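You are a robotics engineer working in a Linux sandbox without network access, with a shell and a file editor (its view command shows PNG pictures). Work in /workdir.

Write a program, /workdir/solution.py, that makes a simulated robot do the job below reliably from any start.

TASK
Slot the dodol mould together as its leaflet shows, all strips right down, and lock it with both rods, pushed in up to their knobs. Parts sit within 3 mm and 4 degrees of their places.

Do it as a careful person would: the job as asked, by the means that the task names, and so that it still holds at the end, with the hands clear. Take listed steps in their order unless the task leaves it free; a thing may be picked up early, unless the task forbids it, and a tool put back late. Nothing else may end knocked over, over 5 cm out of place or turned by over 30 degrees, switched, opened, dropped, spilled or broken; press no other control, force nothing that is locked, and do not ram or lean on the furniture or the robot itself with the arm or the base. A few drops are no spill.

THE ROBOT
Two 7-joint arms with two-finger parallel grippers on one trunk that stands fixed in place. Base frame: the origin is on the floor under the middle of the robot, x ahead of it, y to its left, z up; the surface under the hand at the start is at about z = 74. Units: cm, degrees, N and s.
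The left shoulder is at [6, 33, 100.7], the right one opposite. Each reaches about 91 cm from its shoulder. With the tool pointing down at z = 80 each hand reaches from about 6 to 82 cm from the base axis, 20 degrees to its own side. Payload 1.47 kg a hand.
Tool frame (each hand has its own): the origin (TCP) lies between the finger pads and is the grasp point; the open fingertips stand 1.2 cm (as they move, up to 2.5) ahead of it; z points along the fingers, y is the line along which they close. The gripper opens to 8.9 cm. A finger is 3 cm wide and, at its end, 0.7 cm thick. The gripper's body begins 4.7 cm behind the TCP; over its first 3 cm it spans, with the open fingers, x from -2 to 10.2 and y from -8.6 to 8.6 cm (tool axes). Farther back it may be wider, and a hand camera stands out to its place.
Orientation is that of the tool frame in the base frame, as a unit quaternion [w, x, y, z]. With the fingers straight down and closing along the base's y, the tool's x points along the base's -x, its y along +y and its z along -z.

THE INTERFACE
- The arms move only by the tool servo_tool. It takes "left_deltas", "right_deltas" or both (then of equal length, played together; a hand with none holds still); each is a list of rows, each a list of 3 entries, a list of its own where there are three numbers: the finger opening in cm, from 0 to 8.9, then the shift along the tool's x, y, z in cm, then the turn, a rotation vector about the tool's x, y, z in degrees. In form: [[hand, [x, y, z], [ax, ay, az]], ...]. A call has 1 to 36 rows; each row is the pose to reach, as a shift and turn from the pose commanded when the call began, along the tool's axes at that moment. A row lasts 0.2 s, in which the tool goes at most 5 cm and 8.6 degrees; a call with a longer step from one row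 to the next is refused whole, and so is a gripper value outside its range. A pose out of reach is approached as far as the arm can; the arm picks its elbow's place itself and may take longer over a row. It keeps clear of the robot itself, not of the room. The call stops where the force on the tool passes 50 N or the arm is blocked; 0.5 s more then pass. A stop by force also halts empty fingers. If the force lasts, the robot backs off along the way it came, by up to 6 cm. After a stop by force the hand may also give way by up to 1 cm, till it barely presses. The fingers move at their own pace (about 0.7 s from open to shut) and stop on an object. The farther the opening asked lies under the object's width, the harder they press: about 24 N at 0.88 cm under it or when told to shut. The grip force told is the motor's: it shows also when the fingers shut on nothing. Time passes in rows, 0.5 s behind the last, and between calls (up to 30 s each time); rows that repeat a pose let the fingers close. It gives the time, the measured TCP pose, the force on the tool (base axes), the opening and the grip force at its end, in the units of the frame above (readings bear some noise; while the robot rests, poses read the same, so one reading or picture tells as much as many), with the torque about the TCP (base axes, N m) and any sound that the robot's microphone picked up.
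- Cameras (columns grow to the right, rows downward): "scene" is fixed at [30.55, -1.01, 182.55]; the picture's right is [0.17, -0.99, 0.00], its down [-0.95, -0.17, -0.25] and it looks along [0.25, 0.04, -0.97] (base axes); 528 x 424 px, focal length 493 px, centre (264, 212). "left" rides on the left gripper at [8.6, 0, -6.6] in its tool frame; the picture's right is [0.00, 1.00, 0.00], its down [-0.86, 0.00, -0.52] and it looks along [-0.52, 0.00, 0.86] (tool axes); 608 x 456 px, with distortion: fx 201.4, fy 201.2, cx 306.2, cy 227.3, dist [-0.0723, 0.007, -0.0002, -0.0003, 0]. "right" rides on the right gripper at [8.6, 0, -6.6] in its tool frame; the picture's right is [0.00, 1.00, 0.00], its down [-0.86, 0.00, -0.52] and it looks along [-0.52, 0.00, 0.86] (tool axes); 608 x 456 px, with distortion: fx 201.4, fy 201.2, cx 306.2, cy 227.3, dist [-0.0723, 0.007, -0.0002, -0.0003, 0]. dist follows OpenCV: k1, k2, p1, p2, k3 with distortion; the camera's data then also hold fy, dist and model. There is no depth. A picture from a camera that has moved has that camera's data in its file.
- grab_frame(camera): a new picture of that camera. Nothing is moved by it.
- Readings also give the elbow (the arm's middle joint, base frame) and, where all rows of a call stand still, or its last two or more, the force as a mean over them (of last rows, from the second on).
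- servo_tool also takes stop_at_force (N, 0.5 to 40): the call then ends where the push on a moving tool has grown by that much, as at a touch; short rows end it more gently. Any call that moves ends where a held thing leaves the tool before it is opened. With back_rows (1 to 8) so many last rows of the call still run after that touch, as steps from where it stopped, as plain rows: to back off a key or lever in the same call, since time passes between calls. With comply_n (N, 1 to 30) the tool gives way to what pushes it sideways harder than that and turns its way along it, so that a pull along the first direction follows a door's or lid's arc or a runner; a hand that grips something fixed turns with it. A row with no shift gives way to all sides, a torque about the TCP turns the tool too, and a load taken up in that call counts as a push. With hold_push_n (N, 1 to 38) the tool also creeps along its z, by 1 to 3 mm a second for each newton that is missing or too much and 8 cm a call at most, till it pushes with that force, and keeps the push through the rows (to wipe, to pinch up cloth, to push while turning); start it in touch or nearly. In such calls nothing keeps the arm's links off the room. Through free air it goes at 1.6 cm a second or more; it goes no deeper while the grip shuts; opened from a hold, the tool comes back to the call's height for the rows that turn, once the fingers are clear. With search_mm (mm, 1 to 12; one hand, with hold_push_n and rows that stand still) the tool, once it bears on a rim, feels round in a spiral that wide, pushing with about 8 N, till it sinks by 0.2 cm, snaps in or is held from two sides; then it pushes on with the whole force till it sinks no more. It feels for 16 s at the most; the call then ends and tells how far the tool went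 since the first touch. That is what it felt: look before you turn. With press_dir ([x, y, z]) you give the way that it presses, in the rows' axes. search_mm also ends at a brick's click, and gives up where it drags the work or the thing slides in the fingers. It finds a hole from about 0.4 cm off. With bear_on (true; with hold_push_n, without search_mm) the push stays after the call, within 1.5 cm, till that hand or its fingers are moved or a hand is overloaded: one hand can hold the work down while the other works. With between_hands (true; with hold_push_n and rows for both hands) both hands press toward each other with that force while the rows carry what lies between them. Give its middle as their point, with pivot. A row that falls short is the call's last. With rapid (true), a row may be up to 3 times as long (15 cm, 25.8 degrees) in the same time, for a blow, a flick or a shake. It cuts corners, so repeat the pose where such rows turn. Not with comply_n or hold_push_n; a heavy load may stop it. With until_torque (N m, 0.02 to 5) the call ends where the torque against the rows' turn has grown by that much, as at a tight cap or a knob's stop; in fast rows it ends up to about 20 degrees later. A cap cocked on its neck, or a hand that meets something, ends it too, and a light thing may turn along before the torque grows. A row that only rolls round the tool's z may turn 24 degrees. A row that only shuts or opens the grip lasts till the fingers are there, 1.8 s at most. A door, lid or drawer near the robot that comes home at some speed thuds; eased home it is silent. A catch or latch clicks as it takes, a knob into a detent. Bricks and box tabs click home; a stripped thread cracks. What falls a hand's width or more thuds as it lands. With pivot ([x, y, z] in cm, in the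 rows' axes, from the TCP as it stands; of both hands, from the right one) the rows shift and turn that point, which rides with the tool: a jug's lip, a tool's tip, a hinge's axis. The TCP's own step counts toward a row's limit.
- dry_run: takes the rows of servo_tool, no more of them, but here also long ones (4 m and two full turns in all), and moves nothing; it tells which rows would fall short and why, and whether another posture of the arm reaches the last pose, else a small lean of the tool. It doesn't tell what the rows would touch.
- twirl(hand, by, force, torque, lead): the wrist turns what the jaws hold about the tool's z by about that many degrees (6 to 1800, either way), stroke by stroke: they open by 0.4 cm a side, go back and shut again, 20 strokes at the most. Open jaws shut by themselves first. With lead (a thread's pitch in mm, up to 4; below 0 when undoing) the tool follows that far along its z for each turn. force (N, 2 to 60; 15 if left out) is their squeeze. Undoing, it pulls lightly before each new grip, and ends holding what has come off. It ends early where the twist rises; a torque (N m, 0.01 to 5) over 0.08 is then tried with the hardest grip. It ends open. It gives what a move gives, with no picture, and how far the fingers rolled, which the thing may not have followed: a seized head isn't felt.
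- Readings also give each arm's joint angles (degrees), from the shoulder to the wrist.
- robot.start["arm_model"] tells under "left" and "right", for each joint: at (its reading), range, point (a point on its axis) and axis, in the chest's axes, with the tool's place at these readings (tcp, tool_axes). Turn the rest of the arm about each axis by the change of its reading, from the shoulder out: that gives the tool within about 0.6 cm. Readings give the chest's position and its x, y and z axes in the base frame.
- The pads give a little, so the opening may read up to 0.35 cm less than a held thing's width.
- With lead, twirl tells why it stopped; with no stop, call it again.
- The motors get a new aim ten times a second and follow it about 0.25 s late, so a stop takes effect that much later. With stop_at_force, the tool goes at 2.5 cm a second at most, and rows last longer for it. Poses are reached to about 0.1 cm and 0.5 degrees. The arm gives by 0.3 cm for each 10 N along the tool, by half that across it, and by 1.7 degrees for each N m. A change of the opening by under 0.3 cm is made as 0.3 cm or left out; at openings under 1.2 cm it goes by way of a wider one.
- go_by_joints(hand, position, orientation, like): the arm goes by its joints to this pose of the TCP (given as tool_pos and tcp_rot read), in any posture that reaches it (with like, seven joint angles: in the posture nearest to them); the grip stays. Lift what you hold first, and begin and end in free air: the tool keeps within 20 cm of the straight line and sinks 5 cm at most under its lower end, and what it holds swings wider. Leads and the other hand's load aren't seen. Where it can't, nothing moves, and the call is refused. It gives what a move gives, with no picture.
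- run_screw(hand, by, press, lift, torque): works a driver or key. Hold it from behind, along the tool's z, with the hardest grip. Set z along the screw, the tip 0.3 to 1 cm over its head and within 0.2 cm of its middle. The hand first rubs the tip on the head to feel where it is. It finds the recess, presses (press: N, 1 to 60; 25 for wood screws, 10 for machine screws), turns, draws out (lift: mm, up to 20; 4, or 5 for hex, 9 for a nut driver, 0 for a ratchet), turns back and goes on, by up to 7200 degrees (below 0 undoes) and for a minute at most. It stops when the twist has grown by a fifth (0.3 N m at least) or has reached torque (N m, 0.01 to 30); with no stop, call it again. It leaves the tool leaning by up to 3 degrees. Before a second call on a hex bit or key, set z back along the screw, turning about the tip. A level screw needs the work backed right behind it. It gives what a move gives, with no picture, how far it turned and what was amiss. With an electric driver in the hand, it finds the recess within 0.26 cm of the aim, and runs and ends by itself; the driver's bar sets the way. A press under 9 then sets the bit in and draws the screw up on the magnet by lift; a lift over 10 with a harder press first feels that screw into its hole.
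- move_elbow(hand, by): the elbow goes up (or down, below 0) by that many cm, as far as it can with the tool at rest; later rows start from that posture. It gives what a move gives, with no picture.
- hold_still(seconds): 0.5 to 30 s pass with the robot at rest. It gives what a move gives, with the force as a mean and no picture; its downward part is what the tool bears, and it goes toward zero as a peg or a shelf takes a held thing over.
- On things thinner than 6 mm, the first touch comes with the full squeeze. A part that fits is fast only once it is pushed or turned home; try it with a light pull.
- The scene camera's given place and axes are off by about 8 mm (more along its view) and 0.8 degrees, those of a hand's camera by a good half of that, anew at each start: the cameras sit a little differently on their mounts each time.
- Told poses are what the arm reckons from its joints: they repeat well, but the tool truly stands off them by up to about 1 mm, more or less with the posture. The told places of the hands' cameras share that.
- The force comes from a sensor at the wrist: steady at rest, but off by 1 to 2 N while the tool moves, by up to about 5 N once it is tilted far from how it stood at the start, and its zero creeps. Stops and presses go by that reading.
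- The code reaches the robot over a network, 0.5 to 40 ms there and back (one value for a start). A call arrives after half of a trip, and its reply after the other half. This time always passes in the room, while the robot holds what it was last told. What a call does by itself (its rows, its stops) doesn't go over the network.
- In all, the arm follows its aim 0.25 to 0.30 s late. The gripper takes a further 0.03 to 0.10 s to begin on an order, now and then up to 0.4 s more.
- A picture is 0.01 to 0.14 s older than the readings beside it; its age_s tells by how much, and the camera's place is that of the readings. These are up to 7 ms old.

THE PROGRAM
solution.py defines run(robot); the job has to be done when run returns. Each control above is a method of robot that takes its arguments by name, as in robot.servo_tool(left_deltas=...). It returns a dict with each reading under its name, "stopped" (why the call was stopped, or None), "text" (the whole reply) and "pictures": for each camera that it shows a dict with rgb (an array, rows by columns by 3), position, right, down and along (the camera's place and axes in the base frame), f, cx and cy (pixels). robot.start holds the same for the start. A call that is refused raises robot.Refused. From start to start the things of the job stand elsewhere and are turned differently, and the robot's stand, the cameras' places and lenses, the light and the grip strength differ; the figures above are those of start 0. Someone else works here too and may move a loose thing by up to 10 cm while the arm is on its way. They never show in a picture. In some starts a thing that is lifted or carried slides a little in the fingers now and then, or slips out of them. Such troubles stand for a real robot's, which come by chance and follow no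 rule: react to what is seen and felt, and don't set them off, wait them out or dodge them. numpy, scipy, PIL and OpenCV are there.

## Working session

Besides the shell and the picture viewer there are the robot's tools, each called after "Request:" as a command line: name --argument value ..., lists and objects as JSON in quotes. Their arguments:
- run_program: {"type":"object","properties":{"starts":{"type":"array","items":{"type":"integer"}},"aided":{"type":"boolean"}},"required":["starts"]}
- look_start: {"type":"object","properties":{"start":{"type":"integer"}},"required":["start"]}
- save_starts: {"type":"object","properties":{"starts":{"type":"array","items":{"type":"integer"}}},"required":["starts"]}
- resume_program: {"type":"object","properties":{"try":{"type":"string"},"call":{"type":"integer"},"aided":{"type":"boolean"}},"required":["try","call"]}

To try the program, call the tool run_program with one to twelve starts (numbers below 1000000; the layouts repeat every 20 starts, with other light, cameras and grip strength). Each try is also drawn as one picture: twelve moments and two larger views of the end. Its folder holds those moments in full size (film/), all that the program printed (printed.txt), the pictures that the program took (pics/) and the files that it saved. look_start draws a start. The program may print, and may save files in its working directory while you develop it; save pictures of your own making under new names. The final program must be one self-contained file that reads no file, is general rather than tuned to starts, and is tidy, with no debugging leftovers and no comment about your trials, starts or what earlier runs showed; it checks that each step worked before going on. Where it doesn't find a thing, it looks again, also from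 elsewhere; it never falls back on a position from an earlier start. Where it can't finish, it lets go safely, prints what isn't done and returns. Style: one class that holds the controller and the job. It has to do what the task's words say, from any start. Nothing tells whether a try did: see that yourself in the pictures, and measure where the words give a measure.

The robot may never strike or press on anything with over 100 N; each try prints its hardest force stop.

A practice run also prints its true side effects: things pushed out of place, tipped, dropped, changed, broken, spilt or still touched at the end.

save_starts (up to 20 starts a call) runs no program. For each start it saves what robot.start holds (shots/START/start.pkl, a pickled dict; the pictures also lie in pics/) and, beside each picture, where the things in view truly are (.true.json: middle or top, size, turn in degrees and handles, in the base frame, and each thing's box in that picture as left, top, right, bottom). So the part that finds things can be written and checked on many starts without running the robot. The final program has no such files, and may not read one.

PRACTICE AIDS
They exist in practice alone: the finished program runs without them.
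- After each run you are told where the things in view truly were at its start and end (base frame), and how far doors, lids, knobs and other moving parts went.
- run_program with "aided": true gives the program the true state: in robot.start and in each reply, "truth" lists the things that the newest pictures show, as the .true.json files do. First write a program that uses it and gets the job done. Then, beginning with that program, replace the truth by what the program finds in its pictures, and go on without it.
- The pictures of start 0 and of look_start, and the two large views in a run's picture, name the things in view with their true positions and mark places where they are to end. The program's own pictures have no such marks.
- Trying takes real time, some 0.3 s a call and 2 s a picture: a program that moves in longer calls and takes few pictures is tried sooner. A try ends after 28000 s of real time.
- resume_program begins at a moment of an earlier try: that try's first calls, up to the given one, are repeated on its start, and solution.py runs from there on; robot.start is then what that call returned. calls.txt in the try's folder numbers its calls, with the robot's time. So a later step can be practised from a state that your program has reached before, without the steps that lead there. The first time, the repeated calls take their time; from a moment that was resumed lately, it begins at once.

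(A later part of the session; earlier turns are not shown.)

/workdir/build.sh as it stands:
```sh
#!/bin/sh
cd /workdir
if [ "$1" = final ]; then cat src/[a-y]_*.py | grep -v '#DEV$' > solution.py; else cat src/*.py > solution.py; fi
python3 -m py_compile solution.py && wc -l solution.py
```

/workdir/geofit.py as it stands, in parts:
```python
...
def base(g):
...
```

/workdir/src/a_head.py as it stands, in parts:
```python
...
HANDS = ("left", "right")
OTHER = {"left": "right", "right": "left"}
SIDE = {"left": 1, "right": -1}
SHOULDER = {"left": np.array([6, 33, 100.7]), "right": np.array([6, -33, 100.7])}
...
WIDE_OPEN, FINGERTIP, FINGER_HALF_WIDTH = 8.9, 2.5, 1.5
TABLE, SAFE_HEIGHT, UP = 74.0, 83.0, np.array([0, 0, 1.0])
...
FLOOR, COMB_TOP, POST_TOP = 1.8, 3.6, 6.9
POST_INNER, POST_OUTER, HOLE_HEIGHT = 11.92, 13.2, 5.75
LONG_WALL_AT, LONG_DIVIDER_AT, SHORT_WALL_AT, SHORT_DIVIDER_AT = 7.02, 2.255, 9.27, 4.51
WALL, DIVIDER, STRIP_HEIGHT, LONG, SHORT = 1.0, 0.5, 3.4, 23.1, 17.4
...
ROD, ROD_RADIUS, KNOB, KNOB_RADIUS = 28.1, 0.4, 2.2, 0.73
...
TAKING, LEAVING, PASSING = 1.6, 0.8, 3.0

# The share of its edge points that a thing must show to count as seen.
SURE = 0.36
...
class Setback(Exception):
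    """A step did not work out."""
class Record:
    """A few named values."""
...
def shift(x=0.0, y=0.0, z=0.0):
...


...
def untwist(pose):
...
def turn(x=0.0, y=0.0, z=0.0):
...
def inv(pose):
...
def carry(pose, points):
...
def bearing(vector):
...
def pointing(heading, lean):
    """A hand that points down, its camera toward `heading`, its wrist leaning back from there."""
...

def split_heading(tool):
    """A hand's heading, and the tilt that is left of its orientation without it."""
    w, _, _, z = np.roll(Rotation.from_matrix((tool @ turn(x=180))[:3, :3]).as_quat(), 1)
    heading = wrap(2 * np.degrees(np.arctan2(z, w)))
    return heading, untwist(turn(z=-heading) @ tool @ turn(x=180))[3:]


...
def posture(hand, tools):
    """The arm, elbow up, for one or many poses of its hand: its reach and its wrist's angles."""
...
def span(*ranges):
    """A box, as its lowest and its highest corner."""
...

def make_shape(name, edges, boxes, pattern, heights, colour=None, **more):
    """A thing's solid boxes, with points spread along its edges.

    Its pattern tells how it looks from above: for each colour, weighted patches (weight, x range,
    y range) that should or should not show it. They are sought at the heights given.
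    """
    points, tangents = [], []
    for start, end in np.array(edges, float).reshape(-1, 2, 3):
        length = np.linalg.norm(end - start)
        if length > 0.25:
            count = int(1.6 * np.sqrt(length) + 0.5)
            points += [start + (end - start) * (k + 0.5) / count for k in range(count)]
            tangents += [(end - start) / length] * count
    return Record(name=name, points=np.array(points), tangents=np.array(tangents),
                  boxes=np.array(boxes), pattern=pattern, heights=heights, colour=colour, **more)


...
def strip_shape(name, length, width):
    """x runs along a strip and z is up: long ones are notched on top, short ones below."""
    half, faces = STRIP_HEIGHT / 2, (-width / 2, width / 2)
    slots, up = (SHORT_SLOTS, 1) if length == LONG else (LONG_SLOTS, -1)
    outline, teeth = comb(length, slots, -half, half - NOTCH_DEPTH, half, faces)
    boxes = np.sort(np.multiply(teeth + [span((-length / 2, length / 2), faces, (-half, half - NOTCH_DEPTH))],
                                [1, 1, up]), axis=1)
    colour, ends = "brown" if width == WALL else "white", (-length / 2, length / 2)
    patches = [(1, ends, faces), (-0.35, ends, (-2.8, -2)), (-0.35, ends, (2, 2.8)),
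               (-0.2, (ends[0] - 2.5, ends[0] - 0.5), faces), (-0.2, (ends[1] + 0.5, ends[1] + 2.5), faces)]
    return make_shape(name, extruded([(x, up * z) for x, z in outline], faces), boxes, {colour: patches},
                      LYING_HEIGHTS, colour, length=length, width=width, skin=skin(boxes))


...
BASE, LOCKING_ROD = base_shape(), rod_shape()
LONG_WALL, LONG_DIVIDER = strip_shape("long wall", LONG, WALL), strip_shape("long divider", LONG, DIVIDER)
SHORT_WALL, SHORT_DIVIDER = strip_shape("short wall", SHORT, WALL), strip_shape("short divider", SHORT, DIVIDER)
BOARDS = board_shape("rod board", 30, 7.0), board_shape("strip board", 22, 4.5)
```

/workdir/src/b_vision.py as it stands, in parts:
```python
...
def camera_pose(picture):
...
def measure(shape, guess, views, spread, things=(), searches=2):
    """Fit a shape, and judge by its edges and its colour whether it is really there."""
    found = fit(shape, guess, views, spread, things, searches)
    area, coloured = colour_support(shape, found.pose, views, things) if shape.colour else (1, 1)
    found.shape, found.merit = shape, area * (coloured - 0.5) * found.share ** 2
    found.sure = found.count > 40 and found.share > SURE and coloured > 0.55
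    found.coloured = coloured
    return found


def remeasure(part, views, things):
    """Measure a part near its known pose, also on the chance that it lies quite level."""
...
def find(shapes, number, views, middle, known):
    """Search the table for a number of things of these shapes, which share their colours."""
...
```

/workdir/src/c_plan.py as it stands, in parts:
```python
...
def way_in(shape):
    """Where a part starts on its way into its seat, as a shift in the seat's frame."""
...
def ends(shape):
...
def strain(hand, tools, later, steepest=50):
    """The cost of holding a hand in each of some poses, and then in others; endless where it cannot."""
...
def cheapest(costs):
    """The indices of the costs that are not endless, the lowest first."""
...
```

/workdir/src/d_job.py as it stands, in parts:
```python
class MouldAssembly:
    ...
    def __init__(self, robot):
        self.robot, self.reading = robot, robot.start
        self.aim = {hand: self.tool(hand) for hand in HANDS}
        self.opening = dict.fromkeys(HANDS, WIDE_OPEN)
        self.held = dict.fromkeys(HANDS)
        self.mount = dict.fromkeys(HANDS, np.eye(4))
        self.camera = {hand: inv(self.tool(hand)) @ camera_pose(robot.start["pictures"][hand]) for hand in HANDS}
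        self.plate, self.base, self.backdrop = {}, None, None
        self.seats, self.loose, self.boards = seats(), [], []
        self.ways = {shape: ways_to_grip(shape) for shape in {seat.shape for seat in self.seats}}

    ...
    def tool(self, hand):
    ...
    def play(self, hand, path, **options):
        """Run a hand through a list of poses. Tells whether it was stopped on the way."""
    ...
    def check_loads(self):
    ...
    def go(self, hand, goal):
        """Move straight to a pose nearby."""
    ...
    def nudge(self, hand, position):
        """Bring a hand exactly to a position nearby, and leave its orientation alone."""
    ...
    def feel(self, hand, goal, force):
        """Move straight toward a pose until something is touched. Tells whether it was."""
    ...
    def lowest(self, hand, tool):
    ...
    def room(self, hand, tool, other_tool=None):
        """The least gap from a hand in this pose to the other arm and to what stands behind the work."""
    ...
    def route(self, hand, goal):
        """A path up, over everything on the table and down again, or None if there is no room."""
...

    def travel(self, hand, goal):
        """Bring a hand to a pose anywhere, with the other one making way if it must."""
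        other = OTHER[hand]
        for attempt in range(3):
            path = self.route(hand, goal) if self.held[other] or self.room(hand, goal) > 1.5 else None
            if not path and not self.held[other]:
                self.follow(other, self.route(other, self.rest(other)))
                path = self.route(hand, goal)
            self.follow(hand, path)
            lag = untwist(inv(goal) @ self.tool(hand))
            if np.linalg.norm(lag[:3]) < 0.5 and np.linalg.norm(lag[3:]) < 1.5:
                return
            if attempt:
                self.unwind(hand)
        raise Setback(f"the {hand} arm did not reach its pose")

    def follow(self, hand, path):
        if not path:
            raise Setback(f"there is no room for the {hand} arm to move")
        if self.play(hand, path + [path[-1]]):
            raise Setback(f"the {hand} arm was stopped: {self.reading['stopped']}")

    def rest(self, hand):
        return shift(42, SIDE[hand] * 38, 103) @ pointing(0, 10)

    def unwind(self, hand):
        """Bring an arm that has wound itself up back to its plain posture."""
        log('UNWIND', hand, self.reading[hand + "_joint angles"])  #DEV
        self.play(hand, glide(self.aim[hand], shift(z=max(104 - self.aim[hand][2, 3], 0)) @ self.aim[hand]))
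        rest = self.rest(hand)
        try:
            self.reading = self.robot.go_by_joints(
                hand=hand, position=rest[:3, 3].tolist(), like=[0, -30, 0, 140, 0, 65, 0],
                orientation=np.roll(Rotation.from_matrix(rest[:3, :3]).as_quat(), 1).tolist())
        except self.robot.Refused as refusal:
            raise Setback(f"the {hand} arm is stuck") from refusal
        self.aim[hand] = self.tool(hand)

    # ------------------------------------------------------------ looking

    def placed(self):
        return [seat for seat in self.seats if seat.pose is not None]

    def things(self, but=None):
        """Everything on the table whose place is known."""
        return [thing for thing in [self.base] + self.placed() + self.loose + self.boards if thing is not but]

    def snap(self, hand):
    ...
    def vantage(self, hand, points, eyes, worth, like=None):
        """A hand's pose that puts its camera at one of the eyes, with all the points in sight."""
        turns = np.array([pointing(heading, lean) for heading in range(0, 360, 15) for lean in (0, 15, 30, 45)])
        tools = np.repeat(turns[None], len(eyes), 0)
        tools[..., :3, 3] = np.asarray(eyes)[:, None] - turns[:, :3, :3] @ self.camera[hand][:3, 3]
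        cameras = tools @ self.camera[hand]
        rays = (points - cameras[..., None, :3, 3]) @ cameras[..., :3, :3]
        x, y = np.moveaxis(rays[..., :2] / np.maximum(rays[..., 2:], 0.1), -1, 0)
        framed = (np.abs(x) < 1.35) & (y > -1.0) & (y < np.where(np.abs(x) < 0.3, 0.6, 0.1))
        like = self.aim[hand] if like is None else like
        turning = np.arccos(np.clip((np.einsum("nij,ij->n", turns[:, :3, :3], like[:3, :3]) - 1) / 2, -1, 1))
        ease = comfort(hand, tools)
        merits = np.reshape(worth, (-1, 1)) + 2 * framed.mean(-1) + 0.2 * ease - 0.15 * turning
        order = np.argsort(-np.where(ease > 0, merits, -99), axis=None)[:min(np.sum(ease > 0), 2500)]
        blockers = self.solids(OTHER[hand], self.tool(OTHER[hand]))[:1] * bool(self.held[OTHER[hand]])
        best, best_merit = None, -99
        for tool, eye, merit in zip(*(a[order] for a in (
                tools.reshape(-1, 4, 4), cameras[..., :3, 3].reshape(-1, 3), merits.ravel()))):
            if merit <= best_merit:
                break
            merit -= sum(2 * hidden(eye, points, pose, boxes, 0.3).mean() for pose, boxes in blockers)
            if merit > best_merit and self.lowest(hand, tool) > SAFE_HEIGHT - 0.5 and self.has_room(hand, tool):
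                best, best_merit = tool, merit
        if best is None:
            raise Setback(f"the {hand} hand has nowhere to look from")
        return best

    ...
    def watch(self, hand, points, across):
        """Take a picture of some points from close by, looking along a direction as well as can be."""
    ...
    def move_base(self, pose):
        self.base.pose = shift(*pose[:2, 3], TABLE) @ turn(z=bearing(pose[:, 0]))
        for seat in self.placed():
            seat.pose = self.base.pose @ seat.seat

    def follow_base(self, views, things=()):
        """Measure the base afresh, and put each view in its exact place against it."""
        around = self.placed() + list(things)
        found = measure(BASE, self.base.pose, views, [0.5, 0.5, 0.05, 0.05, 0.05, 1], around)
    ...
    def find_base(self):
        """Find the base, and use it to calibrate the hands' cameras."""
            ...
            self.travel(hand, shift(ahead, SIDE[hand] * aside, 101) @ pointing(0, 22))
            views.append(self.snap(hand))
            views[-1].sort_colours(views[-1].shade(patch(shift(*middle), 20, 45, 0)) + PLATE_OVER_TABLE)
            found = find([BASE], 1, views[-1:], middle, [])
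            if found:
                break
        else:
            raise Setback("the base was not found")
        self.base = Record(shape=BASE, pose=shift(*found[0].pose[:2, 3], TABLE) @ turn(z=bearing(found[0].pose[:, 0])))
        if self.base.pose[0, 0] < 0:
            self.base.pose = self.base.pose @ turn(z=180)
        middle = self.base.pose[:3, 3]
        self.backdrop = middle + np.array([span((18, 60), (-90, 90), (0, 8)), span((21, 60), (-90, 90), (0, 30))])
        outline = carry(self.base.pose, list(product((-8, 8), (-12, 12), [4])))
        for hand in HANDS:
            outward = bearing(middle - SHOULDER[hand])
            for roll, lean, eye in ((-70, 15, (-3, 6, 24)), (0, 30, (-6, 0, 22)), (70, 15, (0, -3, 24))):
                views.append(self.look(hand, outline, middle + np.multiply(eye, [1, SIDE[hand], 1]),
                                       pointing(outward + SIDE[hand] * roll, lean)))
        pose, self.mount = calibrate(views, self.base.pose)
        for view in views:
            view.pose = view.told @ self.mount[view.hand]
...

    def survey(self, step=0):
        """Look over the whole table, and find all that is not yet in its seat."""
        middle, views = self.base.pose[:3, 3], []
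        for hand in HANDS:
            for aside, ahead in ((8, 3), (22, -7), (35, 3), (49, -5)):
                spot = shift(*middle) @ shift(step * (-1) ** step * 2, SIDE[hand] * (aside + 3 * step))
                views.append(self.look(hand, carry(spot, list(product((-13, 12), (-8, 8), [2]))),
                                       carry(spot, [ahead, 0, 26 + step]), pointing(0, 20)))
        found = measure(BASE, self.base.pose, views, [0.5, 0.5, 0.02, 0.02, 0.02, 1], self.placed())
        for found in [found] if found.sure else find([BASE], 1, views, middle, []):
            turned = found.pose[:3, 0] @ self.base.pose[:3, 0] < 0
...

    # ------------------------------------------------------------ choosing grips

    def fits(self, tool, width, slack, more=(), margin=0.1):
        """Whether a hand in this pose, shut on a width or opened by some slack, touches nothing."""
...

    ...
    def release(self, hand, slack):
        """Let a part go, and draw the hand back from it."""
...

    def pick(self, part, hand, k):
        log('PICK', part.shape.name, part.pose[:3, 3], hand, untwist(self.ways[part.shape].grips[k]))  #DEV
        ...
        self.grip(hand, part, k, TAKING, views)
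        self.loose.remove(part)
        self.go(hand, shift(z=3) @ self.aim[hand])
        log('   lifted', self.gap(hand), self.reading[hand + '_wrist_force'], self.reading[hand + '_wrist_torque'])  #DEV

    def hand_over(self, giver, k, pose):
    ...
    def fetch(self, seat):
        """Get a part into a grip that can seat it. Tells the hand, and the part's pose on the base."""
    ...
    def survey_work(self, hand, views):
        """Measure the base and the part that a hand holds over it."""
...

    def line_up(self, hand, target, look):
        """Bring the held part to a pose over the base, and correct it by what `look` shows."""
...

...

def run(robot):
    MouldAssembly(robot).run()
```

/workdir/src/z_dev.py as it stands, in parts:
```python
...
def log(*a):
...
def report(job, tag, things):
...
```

```bash
cd /workdir && python3 - <<'E'
p='/workdir/src/d_job.py'; s=open(p).read()
# --- travel / unwind
a=s.index('    def travel(self'); b=s.index('    # ------------------------------------------------------------ looking')
s=s[:a]+'''    def travel(self, hand, goal):
        """Bring a hand to a pose anywhere, with the other one making way if it must."""
        other = OTHER[hand]
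        if not self.held[hand] and self.winding(hand) > 100:
            self.unwind(hand)
        for attempt in range(3):
            path = self.route(hand, goal) if self.held[other] or self.room(hand, goal) > 1.5 else None
            if not path and not self.held[other]:
                self.follow(other, self.route(other, self.rest(other)))
                path = self.route(hand, goal)
            self.follow(hand, path)
            lag = untwist(inv(goal) @ self.tool(hand))
            if np.linalg.norm(lag[:3]) < 0.7 and np.linalg.norm(lag[3:]) < 1.5 and (attempt or self.winding(hand) < 150):
                return
            self.unwind(hand)
            if attempt and not self.held[other]:
                self.swing(hand, shift(z=max(SAFE_HEIGHT + 10 - self.lowest(hand, goal), 0)) @ goal)
        raise Setback(f"the {hand} arm did not reach its pose")

    def follow(self, hand, path):
        if not path:
            raise Setback(f"there is no room for the {hand} arm to move")
        if self.play(hand, path + [path[-1]]):
            raise Setback(f"the {hand} arm was stopped: {self.reading['stopped']}")

    def rest(self, hand):
        return shift(48, SIDE[hand] * 46, 102) @ pointing(0, 0)

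    def winding(self, hand):
        """How far the arm's shoulder has wound itself up: it drifts as the hand turns."""
        return np.abs(self.reading[hand + "_joint angles"])[[0, 2]].max()

    def unwind(self, hand):
        """Bring an arm back to its resting pose, in its plain posture."""
        log('UNWIND', hand, self.reading[hand + "_joint angles"])  #DEV
        self.follow(hand, self.route(hand, self.rest(hand)))
        self.swing(hand, self.rest(hand))
        log('   unwound', self.reading[hand + "_joint angles"])  #DEV

    def swing(self, hand, goal):
        """Go by the joints to a pose high in the air, with the elbow up."""
        arm = posture(hand, goal)
        ahead = -SIDE[hand] * bearing(arm.wrist - SHOULDER[hand])
        try:
            self.reading = self.robot.go_by_joints(
                hand=hand, position=goal[:3, 3].tolist(),
                orientation=np.roll(Rotation.from_matrix(goal[:3, :3]).as_quat(), 1).tolist(),
                like=np.array([ahead, 15, 0, 110, -SIDE[hand] * arm.swing, arm.bend, SIDE[hand] * arm.roll]).tolist())
        except self.robot.Refused as refusal:
            raise Setback(f"the {hand} arm is stuck") from refusal
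        self.aim[hand] = self.tool(hand)
        self.check_loads()

'''+s[b:]
s=s.replace('''        for seat in self.placed():
            seat.pose = self.base.pose @ seat.seat
''','''        for seat in self.placed():
            seat.pose = self.base.pose @ seat.seat
        self.depth = max(self.depth or pose[0, 3] + 18, pose[0, 3] + 15)
        self.backdrop = np.array([span((self.depth + behind, 150), (-99, 99), (0, TABLE + height))
                                  for behind, height in ((0, 8), (3, 30))])
''')
s=s.replace("self.plate, self.base, self.backdrop = {}, None, None","self.plate, self.base, self.depth, self.backdrop = {}, None, None, None")
a=s.index('        self.base = Record(shape=BASE'); b=s.index('        outline = carry(self.base.pose')
s=s[:a]+'''        self.base = Record(shape=BASE, pose=None)
        self.move_base(found[0].pose @ turn(z=0 if found[0].pose[0, 0] > 0 else 180))
        middle = self.base.pose[:3, 3]
'''+s[b:]
a=s.index('    def survey(self'); b=s.index('    # ------------------------------------------------------------ choosing grips')
s=s[:a]+'''    def overlook(self, hand, spots, step):
        """Pictures from above of places beside the base. Each step shifts the points of view."""
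        views = []
        for aside, ahead in spots:
            spot = shift(*self.base.pose[:3, 3]) @ shift((0, -4, 3)[step % 3], SIDE[hand] * (aside + 4 * (step % 2)))
            views.append(self.look(hand, carry(spot, list(product((-13, 12), (-8, 8), [2]))),
                                   carry(spot, [ahead, 0, 26]), pointing(0, 20)))
        return views

    def recover_base(self, views):
        """Find the base again, wherever it has been pushed."""
        found = measure(BASE, self.base.pose, views, [0.5, 0.5, 0.05, 0.05, 0.05, 1], self.placed())
        found = [found] if found.sure else find([BASE], 1, views, self.base.pose[:3, 3], [])
        if not found:
            raise Setback("the base was not found")
        self.move_base(found[0].pose @ turn(z=0 if found[0].pose[:3, 0] @ self.base.pose[:3, 0] > 0 else 180))

    def survey(self, step):
        """Look over the whole table, and find all that is not yet in its seat."""
        views = [view for hand in HANDS for view in self.overlook(hand, ((8, 3), (22, -7), (35, 3), (49, -5)), step)]
        self.recover_base(views)
        middle, self.loose, self.boards = self.base.pose[:3, 3], [], []
        for shapes in ([LONG_WALL, SHORT_WALL], [LONG_DIVIDER, SHORT_DIVIDER], [LOCKING_ROD]):
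            number = sum(seat.shape in shapes and seat.pose is None for seat in self.seats)
            self.loose += find(shapes, number, views, middle, self.things()) if number else []
        for board in BOARDS:
            self.boards += find([board], 1, views, middle, self.things())
        for part in self.loose:
            part.pose = remeasure(part, views, self.things(but=part)).pose
        report(self, 'survey', self.things())  #DEV

'''+s[b:]
s=s.replace('''        self.loose.remove(part)
        self.go(hand, shift(z=3) @ self.aim[hand])
''','''        self.loose.remove(part)
        self.unthread(hand)
        self.go(hand, shift(z=3) @ self.aim[hand])
''')
s=s.replace('''    def pick(self, part, hand, k):''','''    def unthread(self, hand):
        """If a hand holds a rod that is in a post's hole, draw it out."""
        load = self.held[hand]
        if load.shape is LOCKING_ROD:
            rod = self.tool(hand) @ load.place
            shaft = carry(inv(self.base.pose) @ rod, np.linspace(*ends(LOCKING_ROD), 57))
            holes = [(x, -POST_OUTER, HOLE_HEIGHT) for x in (-LONG_WALL_AT, LONG_WALL_AT)]
            gaps = np.linalg.norm(shaft[:, None] - holes, axis=2).min(1)
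            if gaps.min() < 0.7:
                self.feel(hand, shift(*-rod[:3, 0] * (ROD - gaps.argmin() / 2 + 1.5)) @ self.aim[hand], 15)

    def pick(self, part, hand, k):''')
a=s.index('    def line_up(self'); b=s.index('\n\ndef run(robot)')
s=s[:a]+'''    def line_up(self, hand, target, look, point=(0, 0, 0)):
        """Bring the held part to a pose over the base, by what `look` shows, and one of its points exactly."""
        load = self.held[hand]
        for _ in range(4):
            if self.feel(hand, self.base.pose @ target @ inv(load.place), 8):
                raise Setback(f"the {load.shape.name} met something on its way")
            self.survey_work(hand, look())
            goal, part = self.base.pose @ target, self.tool(hand) @ load.place
            miss = untwist(inv(goal) @ part)
            log('   line up', miss)  #DEV
            if np.abs(miss[:3]).max() < 0.35 and np.abs(miss[4:]).max() < 0.45 and abs(miss[3]) < 1.2:
                break
        self.nudge(hand, self.tool(hand)[:3, 3] + carry(goal, point) - carry(part, point))

    def slot_in(self, hand, home):
        """Lower a strip into its slots."""
        other, load, pose = OTHER[hand], self.held[hand], self.base.pose @ home
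        drop = 0.5 + (COMB_TOP - FLOOR if load.shape.length == LONG else STRIP_HEIGHT)
        self.travel(hand, pose @ way_in(load.shape) @ inv(load.place))
        load.sweep = [pose @ inv(load.place)]
        points = carry(pose, list(product(np.linspace(*ends(load.shape)[:, 0], 7), [0], (0, 3.5, 7))))
        self.survey_work(hand, [self.watch(other, points, pose[:3, 1]), self.snap(hand)])
        for force in (10, 14, 20):
            self.line_up(hand, home @ shift(z=drop), lambda: [self.snap(other), self.snap(hand)])
            over = self.aim[hand]
            self.feel(hand, shift(z=-drop - 0.2) @ over, force)
            height = (inv(self.base.pose @ home) @ self.tool(hand) @ load.place)[2, 3]
            log('   lowered %.2f' % height, self.reading[hand + '_wrist_force'], self.reading[hand + '_wrist_torque'])  #DEV
            if height < 0.3:
                return
            self.go(hand, over)
        raise Setback(f"the {load.shape.name} does not go down")

    def push_in(self, hand, home):
        """Thread a rod through both its posts, up to its knob."""
        other, load = OTHER[hand], self.held[hand]

        def look():
            rod = self.tool(hand) @ load.place
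            points = carry(rod, list(product(np.linspace(-6, ROD / 2 + 3, 8), [0], (0, -3))))
            sides = [np.cross(rod[:3, 0], UP), UP][::1 if self.aim[other][2, 3] < TABLE + 14 else -1]
            return [self.watch(other, points, across) for across in sides] + [self.snap(hand)]

        def advance(goal, force):
            rod = self.tool(hand) @ load.place
            way = goal - (inv(self.base.pose @ home) @ rod)[0, 3]
            touched = self.feel(hand, shift(*rod[:3, 0] * way) @ self.aim[hand], force)
            left = goal - (inv(self.base.pose @ home) @ self.tool(hand) @ load.place)[0, 3]
            log('   advanced', touched, '%.2f' % left, self.reading[hand + '_wrist_force'], self.reading[hand + '_wrist_torque'])  #DEV
            if left > 0.6:
                raise Setback("the rod does not go in")

        start = home @ way_in(LOCKING_ROD)
        self.travel(hand, shift(z=3) @ self.base.pose @ start @ inv(load.place))
        load.sweep = [self.base.pose @ start @ inv(load.place)]
        self.survey_work(hand, look())
        self.line_up(hand, start, look, (ROD / 2, 0, 0))
        load.sweep = []
        self.travel(other, self.rest(other))
        advance(-2, 7)
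        load.sweep = [self.base.pose @ home @ inv(load.place)]
        self.line_up(hand, home @ shift(x=-2), look)
        advance(0.15, 5)

    def misfit(self, seat, views):
        """How far each end of a seated part lies from its place, in the part's own frame."""
        spread = [0.5, 0.1, 0.1, 0.01, 0.3, 0.3] if seat.shape is LOCKING_ROD else [0.2, 0.15, 0.4, 1.5, 2, 0.6]
        found = measure(seat.shape, seat.pose, views, spread, self.things(but=seat))
        off = carry(inv(seat.pose) @ found.pose, ends(seat.shape)) - ends(seat.shape)
        log('   misfit', found.count, '%.2f %.2f' % (found.share, found.coloured), off.ravel())  #DEV
        return off if found.sure else None

    def install(self, seat):
        hand, home = self.fetch(seat)
        (self.push_in if seat.shape is LOCKING_ROD else self.slot_in)(hand, home)
        seat.pose = self.base.pose @ seat.seat
        self.release(hand, LEAVING)
        self.opening[hand] = WIDE_OPEN
        self.go(hand, shift(z=3) @ self.aim[hand])
        views = [self.snap(OTHER[hand]), self.snap(hand)]
        self.follow_base(views)
        self.misfit(seat, views)

    # ------------------------------------------------------------ the job

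    def regroup(self, step):
        """Draw the hands back, and find out how things stand."""
        for hand in sorted(HANDS, key=lambda hand: bool(self.held[hand])):
            if self.held[hand]:
                self.held[hand].sweep = []
                self.unthread(hand)
            elif step:
                self.go(hand, self.aim[hand] @ shift(z=-5))
            self.travel(hand, self.rest(hand))
        if not self.plate:
            self.find_base()
        free = [hand for hand in HANDS if not self.held[hand]]
        if len(free) == 1:
            self.recover_base(self.overlook(free[0], ((8, 3), (0, -7)), step))
        else:
            self.survey(step)

    def run(self):
        for step in range(4):
            try:
                self.regroup(step)
                for seat in self.seats:
                    if seat.pose is None:
                        self.install(seat)
                break
            except Setback as setback:
                log('SETBACK', setback)  #DEV
                print("Setback:", setback)
'''+s[b:]
open(p,'w').write(s)
E
./build.sh
```

```text
1408 solution.py
```

Request:
run_program --starts '[16]' --aided true

```text
start 16: the program ran to its end; ended at 433 s after 211 calls; force stops 0; side effects: none; picture: runs/014_start16/film.png
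truly, at the start (base frame, cm): mould base middle [59.1, 3.4, 77.5], turned -87.0 degrees; long divider middle [56.1, 43.2, 76.9], turned 1.0 degrees; long mould wall middle [56.2, 38.7, 76.9], turned 1.0 degrees; long mould wall middle [56.3, 34.2, 76.9], turned 1.0 degrees; long divider middle [56.4, 30.2, 76.9], turned 1.0 degrees; short divider middle [59.1, -18.5, 76.9], turned 5.0 degrees; short mould wall middle [59.5, -23.1, 76.9], turned 5.0 degrees; short divider middle [59.9, -27.7, 76.9], turned 5.0 degrees; short mould wall middle [60.3, -32.2, 76.9], turned 5.0 degrees; short divider middle [60.6, -36.8, 76.9], turned 5.0 degrees; locking rod middle [56.5, 25.9, 75.6], turned -179.0 degrees; locking rod middle [56.6, 22.2, 75.6], turned -179.0 degrees; mould rod board middle [56.3, 32.7, 75.1], turned -89.0 degrees; mould strip board middle [59.9, -27.7, 75.1], turned -85.0 degrees
truly, at the end (base frame, cm): mould base middle [59.1, 3.4, 77.5], turned -87.0 degrees; long divider middle [56.9, 3.2, 77.5], turned 94.0 degrees; long mould wall middle [52.1, 2.9, 77.5], turned 94.0 degrees; long mould wall middle [66.1, 3.8, 77.5], turned 94.0 degrees; long divider middle [61.4, 3.5, 77.5], turned 93.0 degrees; short divider middle [59.1, -18.5, 76.9], turned 5.0 degrees; short mould wall middle [59.5, -23.1, 76.9], turned 5.0 degrees; short divider middle [59.9, -27.7, 76.9], turned 5.0 degrees; short mould wall middle [60.3, -32.2, 76.9], turned 5.0 degrees; short divider middle [60.6, -36.8, 76.9], turned 5.0 degrees; locking rod middle [56.5, 25.9, 75.6], turned -179.0 degrees; locking rod middle [56.6, 22.2, 75.6], turned -179.0 degrees; mould strip board middle [59.9, -27.7, 75.1], turned -85.0 degrees; mould rod board middle [56.3, 32.7, 75.1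], turned -89.0 degrees; blue syrup pan middle [79.0, 63.0, 77.7], turned 0.0 degrees; mould leaflet middle [88.3, 0.3, 87.3], turned -75.0 degrees
Setback: a long divider slipped out of the fingers
Setback: a short wall is not where it was
Setback: a short wall is not where it was
Setback: a short wall is not where it was
```

```bash
cd /workdir && cat runs/014_start16/log.txt | grep -v ' pic ' | head -100 | cut -c1-170
```

```text
  0.0 UNWIND left [106.6, -28.7, -77.2, 115.1, -29.2, 74.0, -140.1]
  8.7    unwound [-15.5, -7.5, -1.5, 116.4, -0.4, 70.9, -16.9]
 26.7    astray left [ 0.12 -0.04 -0.14  0.12  0.35 -0.09] None [-0.2, 0.2, -0.1] 8.87
 48.6 UNWIND right [118.4, 42.6, -77.4, 122.5, 37.9, 29.8, 22.4]
 56.0    unwound [-16.5, -7.2, -0.6, 116.0, -0.2, 71.3, -17.1]
 60.0 calibrated [59.17  3.36 73.99  0.   -0.04  3.66] [array([ 0.15, -0.15,  0.41,  0.01,  0.13, -0.56]), array([ 0.37, -0.23,  1.04, -0.03,  0.06, -0.05])]
 60.0 UNWIND left [129.1, 8.8, -148.5, 116.3, 4.8, 71.1, -21.2]
 65.8    unwound [-15.2, -7.5, -1.9, 116.4, -0.2, 71.0, -17.2]
 92.6   survey base [59.14  3.35 74.  ] yaw 3.6 tilt 0 share 0.00 
 92.6   survey long wall [56.1  38.72 76.91] yaw 1.6 tilt 0 share 0.72 
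 92.6   survey long wall [56.22 34.21 76.91] yaw 1.6 tilt 0 share 0.69 
 92.6   survey short wall [ 60.39 -32.27  76.86] yaw 4.9 tilt 0 share 0.62 
 92.6   survey short wall [ 59.58 -23.09  76.9 ] yaw 4.9 tilt 1 share 0.55 
 92.6   survey long divider [56.34 30.22 76.92] yaw 1.6 tilt 0 share 0.72 
 92.6   survey long divider [55.97 43.23 76.91] yaw 1.5 tilt 0 share 0.70 
 92.6   survey short divider [ 59.18 -18.54  76.92] yaw 5.0 tilt 1 share 0.61 
 92.6   survey short divider [ 60.79 -36.85  76.88] yaw 4.9 tilt 0 share 0.60 BAD [ 0.19 -0.05 -0.02] tilt 0
 92.6   survey short divider [ 60.   -27.68  76.9 ] yaw 4.9 tilt 0 share 0.58 
 92.6   survey rod [56.54 25.99 75.56] yaw 1.8 tilt 0 share 0.58 
 92.6   survey rod [56.69 22.32 75.84] yaw 1.5 tilt 0 share 0.54 BAD [0.09 0.12 0.24] tilt 0
 92.6   survey rod board [56.27 32.72 74.07] yaw 1.5 tilt 0 share 0.47 
 92.6 PICK long wall [56.22 34.21 76.91] left [  0.34   0.     2.21 178.46   0.   -23.49]
118.4    relocate long wall 92 0.75 0.92 [-0.01 -0.01 -0.03 -0.13  0.08 -0.15]
123.7    relocate long wall 162 0.75 0.92 [ 0.   -0.01  0.03  0.81 -0.16 -0.09]
123.7    grip miss [-0.07  0.06 -0.08  0.99  0.31  0.16] False
126.2    shut 1.01 [-0.4, -0.1, 0.7] [0.02, 0.08, 0.02]
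127.4    lifted 1.01 [-0.2, -0.2, -0.7] [0.03, -0.03, 0.0]
131.2    astray left [ 0.08  0.15  0.02 -0.02 -0.09 -0.08] None [-0.4, -0.2, -0.6] 1.01
136.3 UNWIND right [-104.0, -47.8, 157.7, 83.1, 141.0, -47.1, -76.5]
138.9    astray right [  0.25 -17.36   5.52  -0.81  15.99   5.41] None [0.0, 0.0, 0.3] 8.87
144.0    unwound [-17.9, -7.6, 0.7, 116.5, -0.1, 70.9, -17.2]
147.8    astray right [ 0.15 -0.07 -0.17  0.05 -0.31  0.06] None [-0.2, 0.3, 0.3] 8.87
147.8    base 505 0.62 [ 0.05 -0.   -0.06 -0.12  0.04  0.02]
147.8     view right 332 0.72 [ 0.   -0.   -0.07 -0.08  0.02  0.07]
147.8     view left 177 0.76 [-0.17 -0.    0.02  0.05 -0.08 -0.06]
147.8    sight 1 161 0.73 0.98 [ 0.13 -0.09 -0.05 -0.11 -0.09  0.05]
151.1    base 418 0.60 [ 0.    0.   -0.04 -0.14  0.05 -0.  ]
151.1     view right 273 0.71 [ 0.01 -0.01 -0.07 -0.09  0.01  0.08]
151.1     view left 145 0.77 [-0.16 -0.01  0.04  0.06 -0.08 -0.06]
151.1    sight 1 149 0.74 0.96 [-0.    0.01 -0.    0.12 -0.02  0.  ]
151.1    line up [ 0.04  0.   -0.02  0.01 -0.01  0.12]
153.8    astray left [-0.06  0.02 -0.19 -0.05  0.09 -0.01] None [-1.2, 0.8, 1.7] 1.01
153.8    lowered -0.00 [-1.2, 0.8, 1.7] [-0.04, -0.08, -0.01]
154.9    astray left [ 0.04  0.01  0.2   0.   -0.   -0.  ] None [-0.2, 0.0, -0.1] 1.84
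157.5    base 558 0.58 [-0.02 -0.02 -0.05 -0.02  0.02  0.06]
157.5     view right 296 0.72 [ 0.02  0.02 -0.08 -0.08  0.05  0.02]
157.5     view left 258 0.75 [-0.18 -0.01 -0.    0.06 -0.01 -0.11]
157.5    misfit 224 0.70 0.98 [ 0.01 -0.04  0.02  0.01 -0.04 -0.01]
157.5 PICK long wall [56.1  38.72 76.91] left [  0.    0.    2.3 180.    0.    0. ]
162.5    relocate long wall 94 0.76 0.95 [ 0.01 -0.01 -0.01  0.44 -0.08 -0.21]
167.8    relocate long wall 166 0.76 0.94 [-0.02 -0.03  0.02 -0.37  0.1   0.03]
167.8    grip miss [ 0.09  0.01  0.04 -0.42  0.27  0.2 ] False
170.1    shut 1.01 [-0.2, -0.1, 0.1] [0.0, -0.04, 0.01]
171.3    lifted 1.01 [-0.1, -0.4, -0.8] [0.07, -0.04, 0.01]
182.9    base 463 0.60 [-0.09  0.03  0.    0.06  0.07 -0.02]
182.9     view right 254 0.66 [ 0.15  0.06 -0.03 -0.03 -0.05  0.05]
182.9     view left 199 0.79 [-0.03 -0.01 -0.01  0.1  -0.02 -0.03]
182.9    sight 1 182 0.68 0.97 [ 0.1   0.06 -0.03 -0.64  0.1   0.07]
186.2    base 337 0.60 [0.03 0.   0.01 0.04 0.07 0.07]
186.2     view right 213 0.67 [ 0.15  0.05 -0.02 -0.04 -0.11 -0.02]
186.2     view left 121 0.79 [-0.03 -0.    0.    0.07 -0.03 -0.12]
186.2    sight 1 158 0.69 0.97 [ 0.01 -0.04  0.02  0.09 -0.02  0.15]
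186.2    line up [0.02 0.01 0.05 0.11 0.11 0.38]
188.9    astray left [-0.    0.   -0.2   0.01 -0.13 -0.14] None [-0.5, 0.3, 2.8] 1.01
188.9    lowered 0.02 [-0.5, 0.3, 2.8] [0.15, -0.03, -0.03]
191.4    astray left [ 0.03 -0.    0.17  0.    0.    0.  ] None [-0.2, -0.3, -0.4] 1.84
192.6    base 608 0.61 [-0.02  0.02  0.01  0.05  0.05 -0.04]
192.6     view right 313 0.68 [ 0.17  0.03 -0.03 -0.03 -0.14  0.01]
192.6     view left 277 0.77 [-0.04 -0.01  0.    0.07 -0.04 -0.09]
192.6    misfit 227 0.70 0.98 [ 0.01  0.01  0.01  0.01  0.01 -0.02]
192.6 PICK long divider [56.34 30.22 76.92] left [  0.    0.    2.3 180.    0.    0. ]
197.2    relocate long divider 70 0.86 0.99 [-0.03 -0.   -0.01 -0.01 -0.08 -0.15]
202.5    relocate long divider 124 0.83 0.91 [ 0.   -0.03  0.02 -0.15  0.05 -0.03]
202.5    grip miss [ 0.04 -0.01  0.06 -0.26  0.08  0.09] False
204.8    shut 0.52 [-0.3, 0.1, -0.2] [-0.02, -0.07, 0.01]
206.1    astray left [-0.01  0.06 -0.09  0.1  -0.01 -0.15] stopped in row 3 (left hand): the held thing left the tool; the commanded pose is now the measured one [-0.3, -
206.1 SETBACK a long divider slipped out of the fingers
214.9    astray right [-0.04  0.11  0.27  0.23 -0.11  0.11] None [-0.4, 0.3, 0.5] 8.87
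237.8   survey base [59.15  3.37 74.  ] yaw 3.5 tilt 0 share 0.00 
237.8   survey long wall [66.15  3.81 77.5 ] yaw 93.5 tilt 0 share 0.00 BAD [ 0.05  0.01 -2.3 ] tilt 0
237.8   survey long wall [52.14  2.94 77.5 ] yaw 93.5 tilt 0 share 0.00 
237.8   survey short wall [ 60.39 -32.25  76.87] yaw 4.9 tilt 0 share 0.63 
237.8   survey short wall [ 59.58 -23.07  76.9 ] yaw 5.0 tilt 0 share 0.57 
237.8   survey long divider [55.98 43.23 76.92] yaw 1.6 tilt 1 share 0.72 
237.8   survey long divider [56.39 30.22 76.93] yaw 2.0 tilt 0 share 0.73 
237.8   survey short divider [ 60.79 -36.83  76.87] yaw 4.9 tilt 1 share 0.62 BAD [ 0.19 -0.03 -0.03] tilt 0
237.8   survey short divider [ 59.17 -18.49  76.92] yaw 5.0 tilt 0 share 0.60 
237.8   survey short divider [ 59.99 -27.65  76.88] yaw 5.0 tilt 0 share 0.61 
237.8   survey rod [56.65 22.25 75.63] yaw 1.7 tilt 0 share 0.61 
237.8   survey rod [56.53 25.97 75.61] yaw 1.7 tilt 0 share 0.60 
237.8   survey rod board [56.35 32.72 74.07] yaw 1.5 tilt 0 share 0.48 
237.8 PICK long divider [56.39 30.22 76.93] left [  0.    0.    2.3 180.    0.    0. ]
259.8    relocate long divider 70 0.88 0.99 [-0.02 -0.02 -0.04 -0.11 -0.   -0.11]
265.1    relocate long divider 124 0.82 0.91 [-0.04 -0.02  0.02  0.07 -0.08 -0.04]
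265.1    grip miss [-0.06  0.07  0.01  0.05  0.11  0.13] False
267.6    shut 0.52 [-0.1, 0.4, -0.1] [0.02, -0.08, -0.02]
268.8    lifted 0.49 [0.1, 0.0, -0.8] [0.0, -0.01, 0.01]
278.3    base 488 0.56 [ 0.07 -0.02 -0.    0.1   0.01  0.23]
278.3     view right 306 0.67 [ 0.02  0.03 -0.01  0.02 -0.06 -0.07]
278.3     view left 189 0.74 [-0.18 -0.01 -0.01  0.01 -0.02 -0.15]
```

```bash
cd /workdir && cat runs/014_start16/log.txt | grep -v -E 'view|survey' | tail -n +88 | cut -c1-150 | grep -v -E 'pic [0-9]+ (left|right)' | tail -32; grep -B1 'relocate short' runs/014_start16/log.txt; grep -A3 'left the tool' runs/014_start16/log.txt | cut -c130-
```

```text
287.8    misfit 180 0.78 0.96 [-0.04 -0.02  0.02 -0.04 -0.03 -0.01]
287.8 PICK long divider [55.98 43.23 76.92] left [  0.    0.    2.3 180.    0.    0. ]
292.3    astray left [-0.2  -0.03  0.11  0.15  0.29 -0.05] None [0.1, -0.1, -0.1] 8.87
292.3    relocate long divider 70 0.88 1.00 [ 0.02 -0.02 -0.04 -0.29  0.06 -0.14]
297.6    relocate long divider 123 0.84 0.92 [-0.01 -0.03  0.02 -0.09 -0.06 -0.02]
297.6    grip miss [-0.05 -0.01 -0.   -0.19  0.06  0.2 ] False
300.1    shut 0.52 [0.1, -0.1, -0.1] [0.01, 0.0, 0.01]
301.3    lifted 0.52 [-0.3, -0.2, -0.2] [0.02, -0.05, 0.01]
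307.5    base 453 0.58 [ 0.04  0.    0.02  0.11  0.05 -0.01]
307.5    sight 1 136 0.69 0.87 [ 0.1  -0.06 -0.02 -0.    0.01  0.3 ]
310.8    base 328 0.57 [ 0.04  0.   -0.01  0.02  0.   -0.03]
310.8    sight 1 111 0.77 0.88 [ 0.04 -0.03 -0.   -0.22  0.04  0.  ]
310.8    line up [ 0.01 -0.08  0.05  0.03  0.07  0.03]
314.4    astray left [-0.01  0.1  -0.24  0.24 -0.02  0.  ] None [-0.8, 0.1, 2.6] 0.49
314.4    lowered -0.01 [-0.8, 0.1, 2.6] [0.02, -0.03, 0.0]
315.6    astray left [-0.01 -0.06  0.18  0.    0.    0.  ] None [-0.2, 0.0, -0.3] 1.28
318.2    base 559 0.58 [-0.06  0.01  0.01  0.1   0.03 -0.  ]
318.2    misfit 180 0.77 0.95 [-0.01  0.    0.02 -0.01 -0.   -0.01]
318.2 PICK short wall [ 60.39 -32.25  76.87] right [  0.    0.    2.8 180.    0.    0. ]
318.2 UNWIND right [-42.2, -55.1, 101.7, 133.5, 19.7, 26.3, 67.8]
323.5    unwound [-22.3, -7.5, 4.8, 116.4, 0.7, 71.0, -17.7]
325.9    relocate short wall 18 0.77 1.00 [-0.14 -0.05 -0.05  0.25  0.1  -0.39]
325.9 SETBACK a short wall is not where it was
337.6 UNWIND left [146.9, -26.6, -116.0, 112.0, -41.8, 48.7, 52.0]
343.1    unwound [-16.3, -7.4, -0.9, 116.3, -0.1, 71.1, -17.2]
363.2 PICK short wall [ 59.57 -23.1   76.86] right [  0.    0.    2.8 180.    0.    0. ]
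383.4    relocate short wall 18 0.71 1.00 [ 0.04 -0.03 -0.   -0.14  0.68 -0.18]
383.4 SETBACK a short wall is not where it was
414.4 PICK short wall [ 59.56 -23.1   76.88] right [  0.    0.    2.8 180.    0.    0. ]
433.3    relocate short wall 18 0.66 1.00 [ 0.03 -0.04 -0.02 -0.14  0.49 -0.32]
433.3 SETBACK a short wall is not where it was
433.3 cpu 86
325.9   pic 57 right call 165
325.9    relocate short wall 18 0.77 1.00 [-0.14 -0.05 -0.05  0.25  0.1  -0.39]
--
383.4   pic 66 right call 189
383.4    relocate short wall 18 0.71 1.00 [ 0.04 -0.03 -0.   -0.14  0.68 -0.18]
--
433.3   pic 75 right call 211
433.3    relocate short wall 18 0.66 1.00 [ 0.03 -0.04 -0.02 -0.14  0.49 -0.32]
ded pose is now the measured one [-0.3, -0.3, -0.5] 0.0
```

View /workdir/runs/014_start16/film.png

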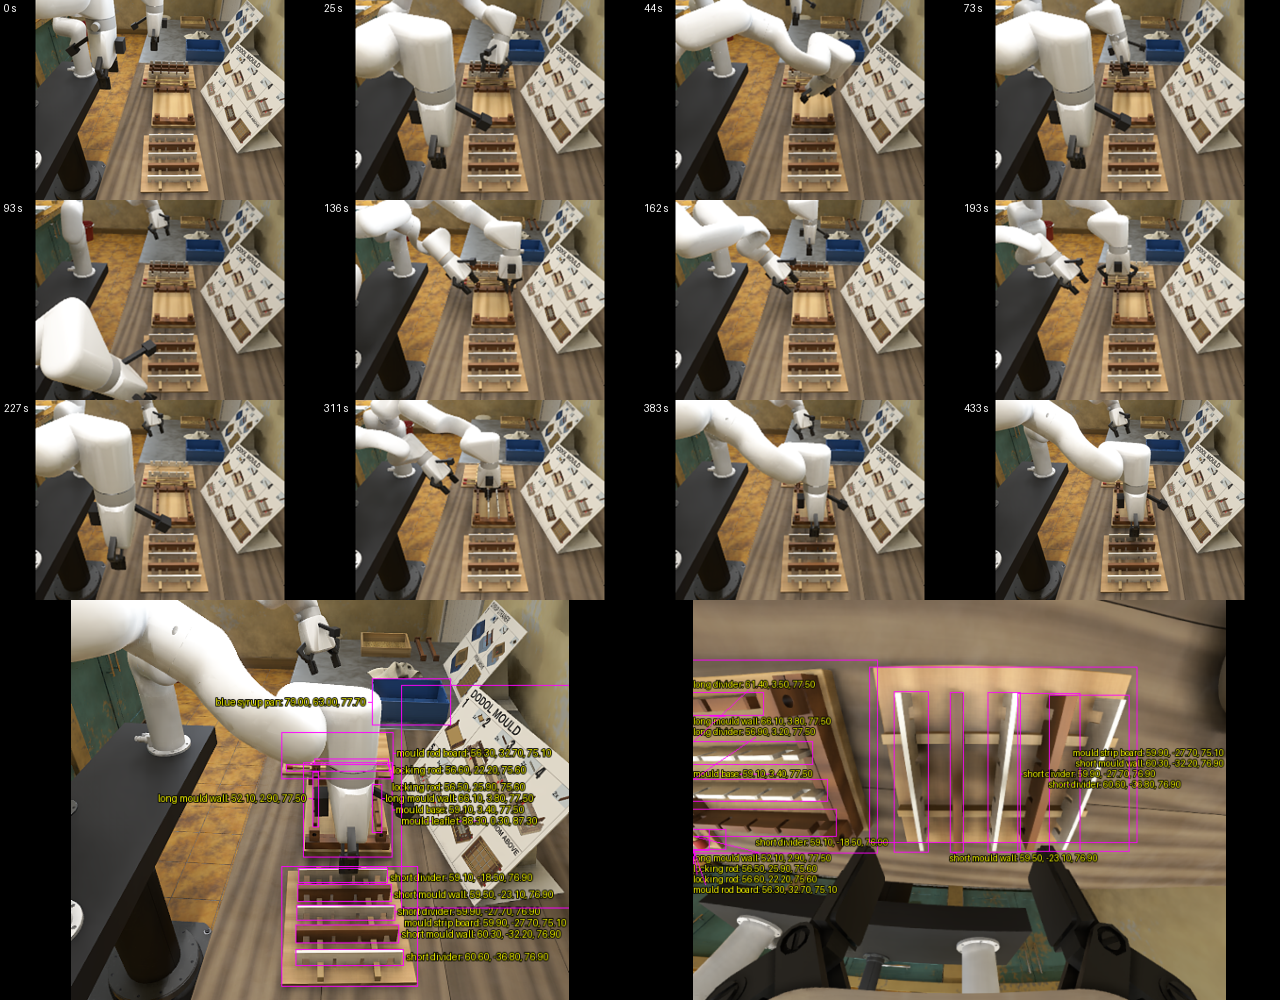

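```bash
cd /workdir && python3 - <<'E'
p='/workdir/src/a_head.py'; s=open(p).read()
s=s.replace("count = int(1.6 * np.sqrt(length) + 0.5)","count = int(max(1.6 * np.sqrt(length), density * length) + 0.5)")
s=s.replace("def make_shape(name, edges, boxes, pattern, heights, colour=None, **more):","def make_shape(name, edges, boxes, pattern, heights, colour=None, density=0, **more):")
s=s.replace("LYING_HEIGHTS, colour, length=length","LYING_HEIGHTS, colour, 0.9, length=length")
s=s.replace('''def split_heading(tool):''','''CAMERA = shift(8.6, 0, -6.6) @ turn(y=-31.2) @ turn(z=90)


def split_heading(tool):''')
open(p,'w').write(s)
p='/workdir/src/b_vision.py'; s=open(p).read()
s=s.replace("found.sure = found.count > 40 and","found.sure = found.count > 22 * min(len(views), 2) and")
open(p,'w').write(s)
p='/workdir/src/d_job.py'; s=open(p).read()
s=s.replace('''        self.camera = {hand: inv(self.tool(hand)) @ camera_pose(robot.start["pictures"][hand]) for hand in HANDS}\n''','')
s=s.replace("self.camera[hand]","CAMERA")
s=s.replace("order = np.argsort(-np.where(ease > 0, merits, -99), axis=None)[:min(np.sum(ease > 0), 2500)]","order = cheapest(np.where(ease > 0.5, -merits, np.inf).ravel())[:2500]")
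a=s.index('    def install(self'); b=s.index('    # ------------------------------------------------------------ the job')
s=s[:a]+'''    def press(self, seat, off):
        """With shut fingertips, press a strip down where it stands high, or a rod in by its knob."""
        if seat.shape is LOCKING_ROD:
            spot, way, force = carry(seat.pose, [off[0, 0] - ROD / 2 - 1.5, 0, -0.7]), seat.pose[:3, 0], 6
        else:
            along = np.diff(off[:, 2])[0] / (off[:, 2].max() + 0.1) * (seat.shape.length / 2 - 4)
            spot, way, force = carry(seat.pose, [along, 0, STRIP_HEIGHT / 2]), -UP, 18
        turns = np.array([pointing(heading, lean) for heading in range(0, 360, 30) for lean in (0, 15, 30)])
        tools = shift(*spot - 3 * way) @ turns @ shift(z=-FINGERTIP)
        costs = np.array([strain(hand, tools, shift(*4 * way) @ tools) + 5 * (1 + tools[:, 2, 2]) for hand in HANDS])
        for side, k in zip(*np.unravel_index(cheapest(costs.ravel()), costs.shape)):
            hand, tool = HANDS[side], tools[k]
            if not self.held[hand] and self.fits(tool, 0, 0):
                log('PRESS', hand, untwist(tool))  #DEV
                self.opening[hand] = 0
                self.travel(hand, tool)
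                self.feel(hand, shift(*(5 if seat.shape is LOCKING_ROD else 3.5) * way) @ tool, force)
                return self.go(hand, tool)

    def inspect(self, seat):
        """Pictures of a seat, from its side and from above."""
        points = carry(seat.pose, list(product(np.linspace(*ends(seat.shape)[:, 0], 7), [0], (-1, 1))))
        return [self.watch(hand, points, across) for hand, across in zip(HANDS, (seat.pose[:3, 1], UP))]

    def settle(self, seat, views):
        """Make sure that a part is right home in its seat."""
        for attempt in range(4):
            views = self.inspect(seat) if attempt else views
            self.follow_base(views)
            off = self.misfit(seat, views)
            if off is not None and (-off[0, 0] if seat.shape is LOCKING_ROD else off[:, 2].max()) < HOME:
                return
            if off is not None and attempt:
                self.press(seat, off)
        seat.pose = None
        raise Setback(f"a {seat.shape.name} is not right in its seat")

    def install(self, seat):
        hand, home = self.fetch(seat)
        (self.push_in if seat.shape is LOCKING_ROD else self.slot_in)(hand, home)
        seat.pose = self.base.pose @ seat.seat
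        self.release(hand, LEAVING)
        self.opening[hand] = WIDE_OPEN
        self.go(hand, shift(z=3) @ self.aim[hand])
        self.settle(seat, [self.snap(OTHER[hand]), self.snap(hand)])

'''+s[b:]
s=s.replace('''        return off if found.sure else None''','''        return off if found.sure and np.abs(off[:, 1]).max() < 0.35 and np.abs(off).max() < 1.5 else None''')
s=s.replace('''        self.recover_base(views)
        middle, self.loose, self.boards = self.base.pose[:3, 3], [], []
''','''        self.recover_base(views)
        middle, self.loose, self.boards = self.base.pose[:3, 3], [], []
        for seat in self.seats:
            if seat.pose is None:
                seat.pose = self.base.pose @ seat.seat
                if self.misfit(seat, views) is None:
                    seat.pose = None
''')
s=s.replace("for step in range(4):\n            try:","for step in range(6):\n            try:")
open(p,'w').write(s)
p='/workdir/src/a_head.py'; s=open(p).read()
s=s.replace('''# The share of its edge points''','''# How far short of its place a part may sit and still count as right home.
HOME = 0.14

# The share of its edge points''')
open(p,'w').write(s)
E
./build.sh
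```

```text
1453 solution.py
```

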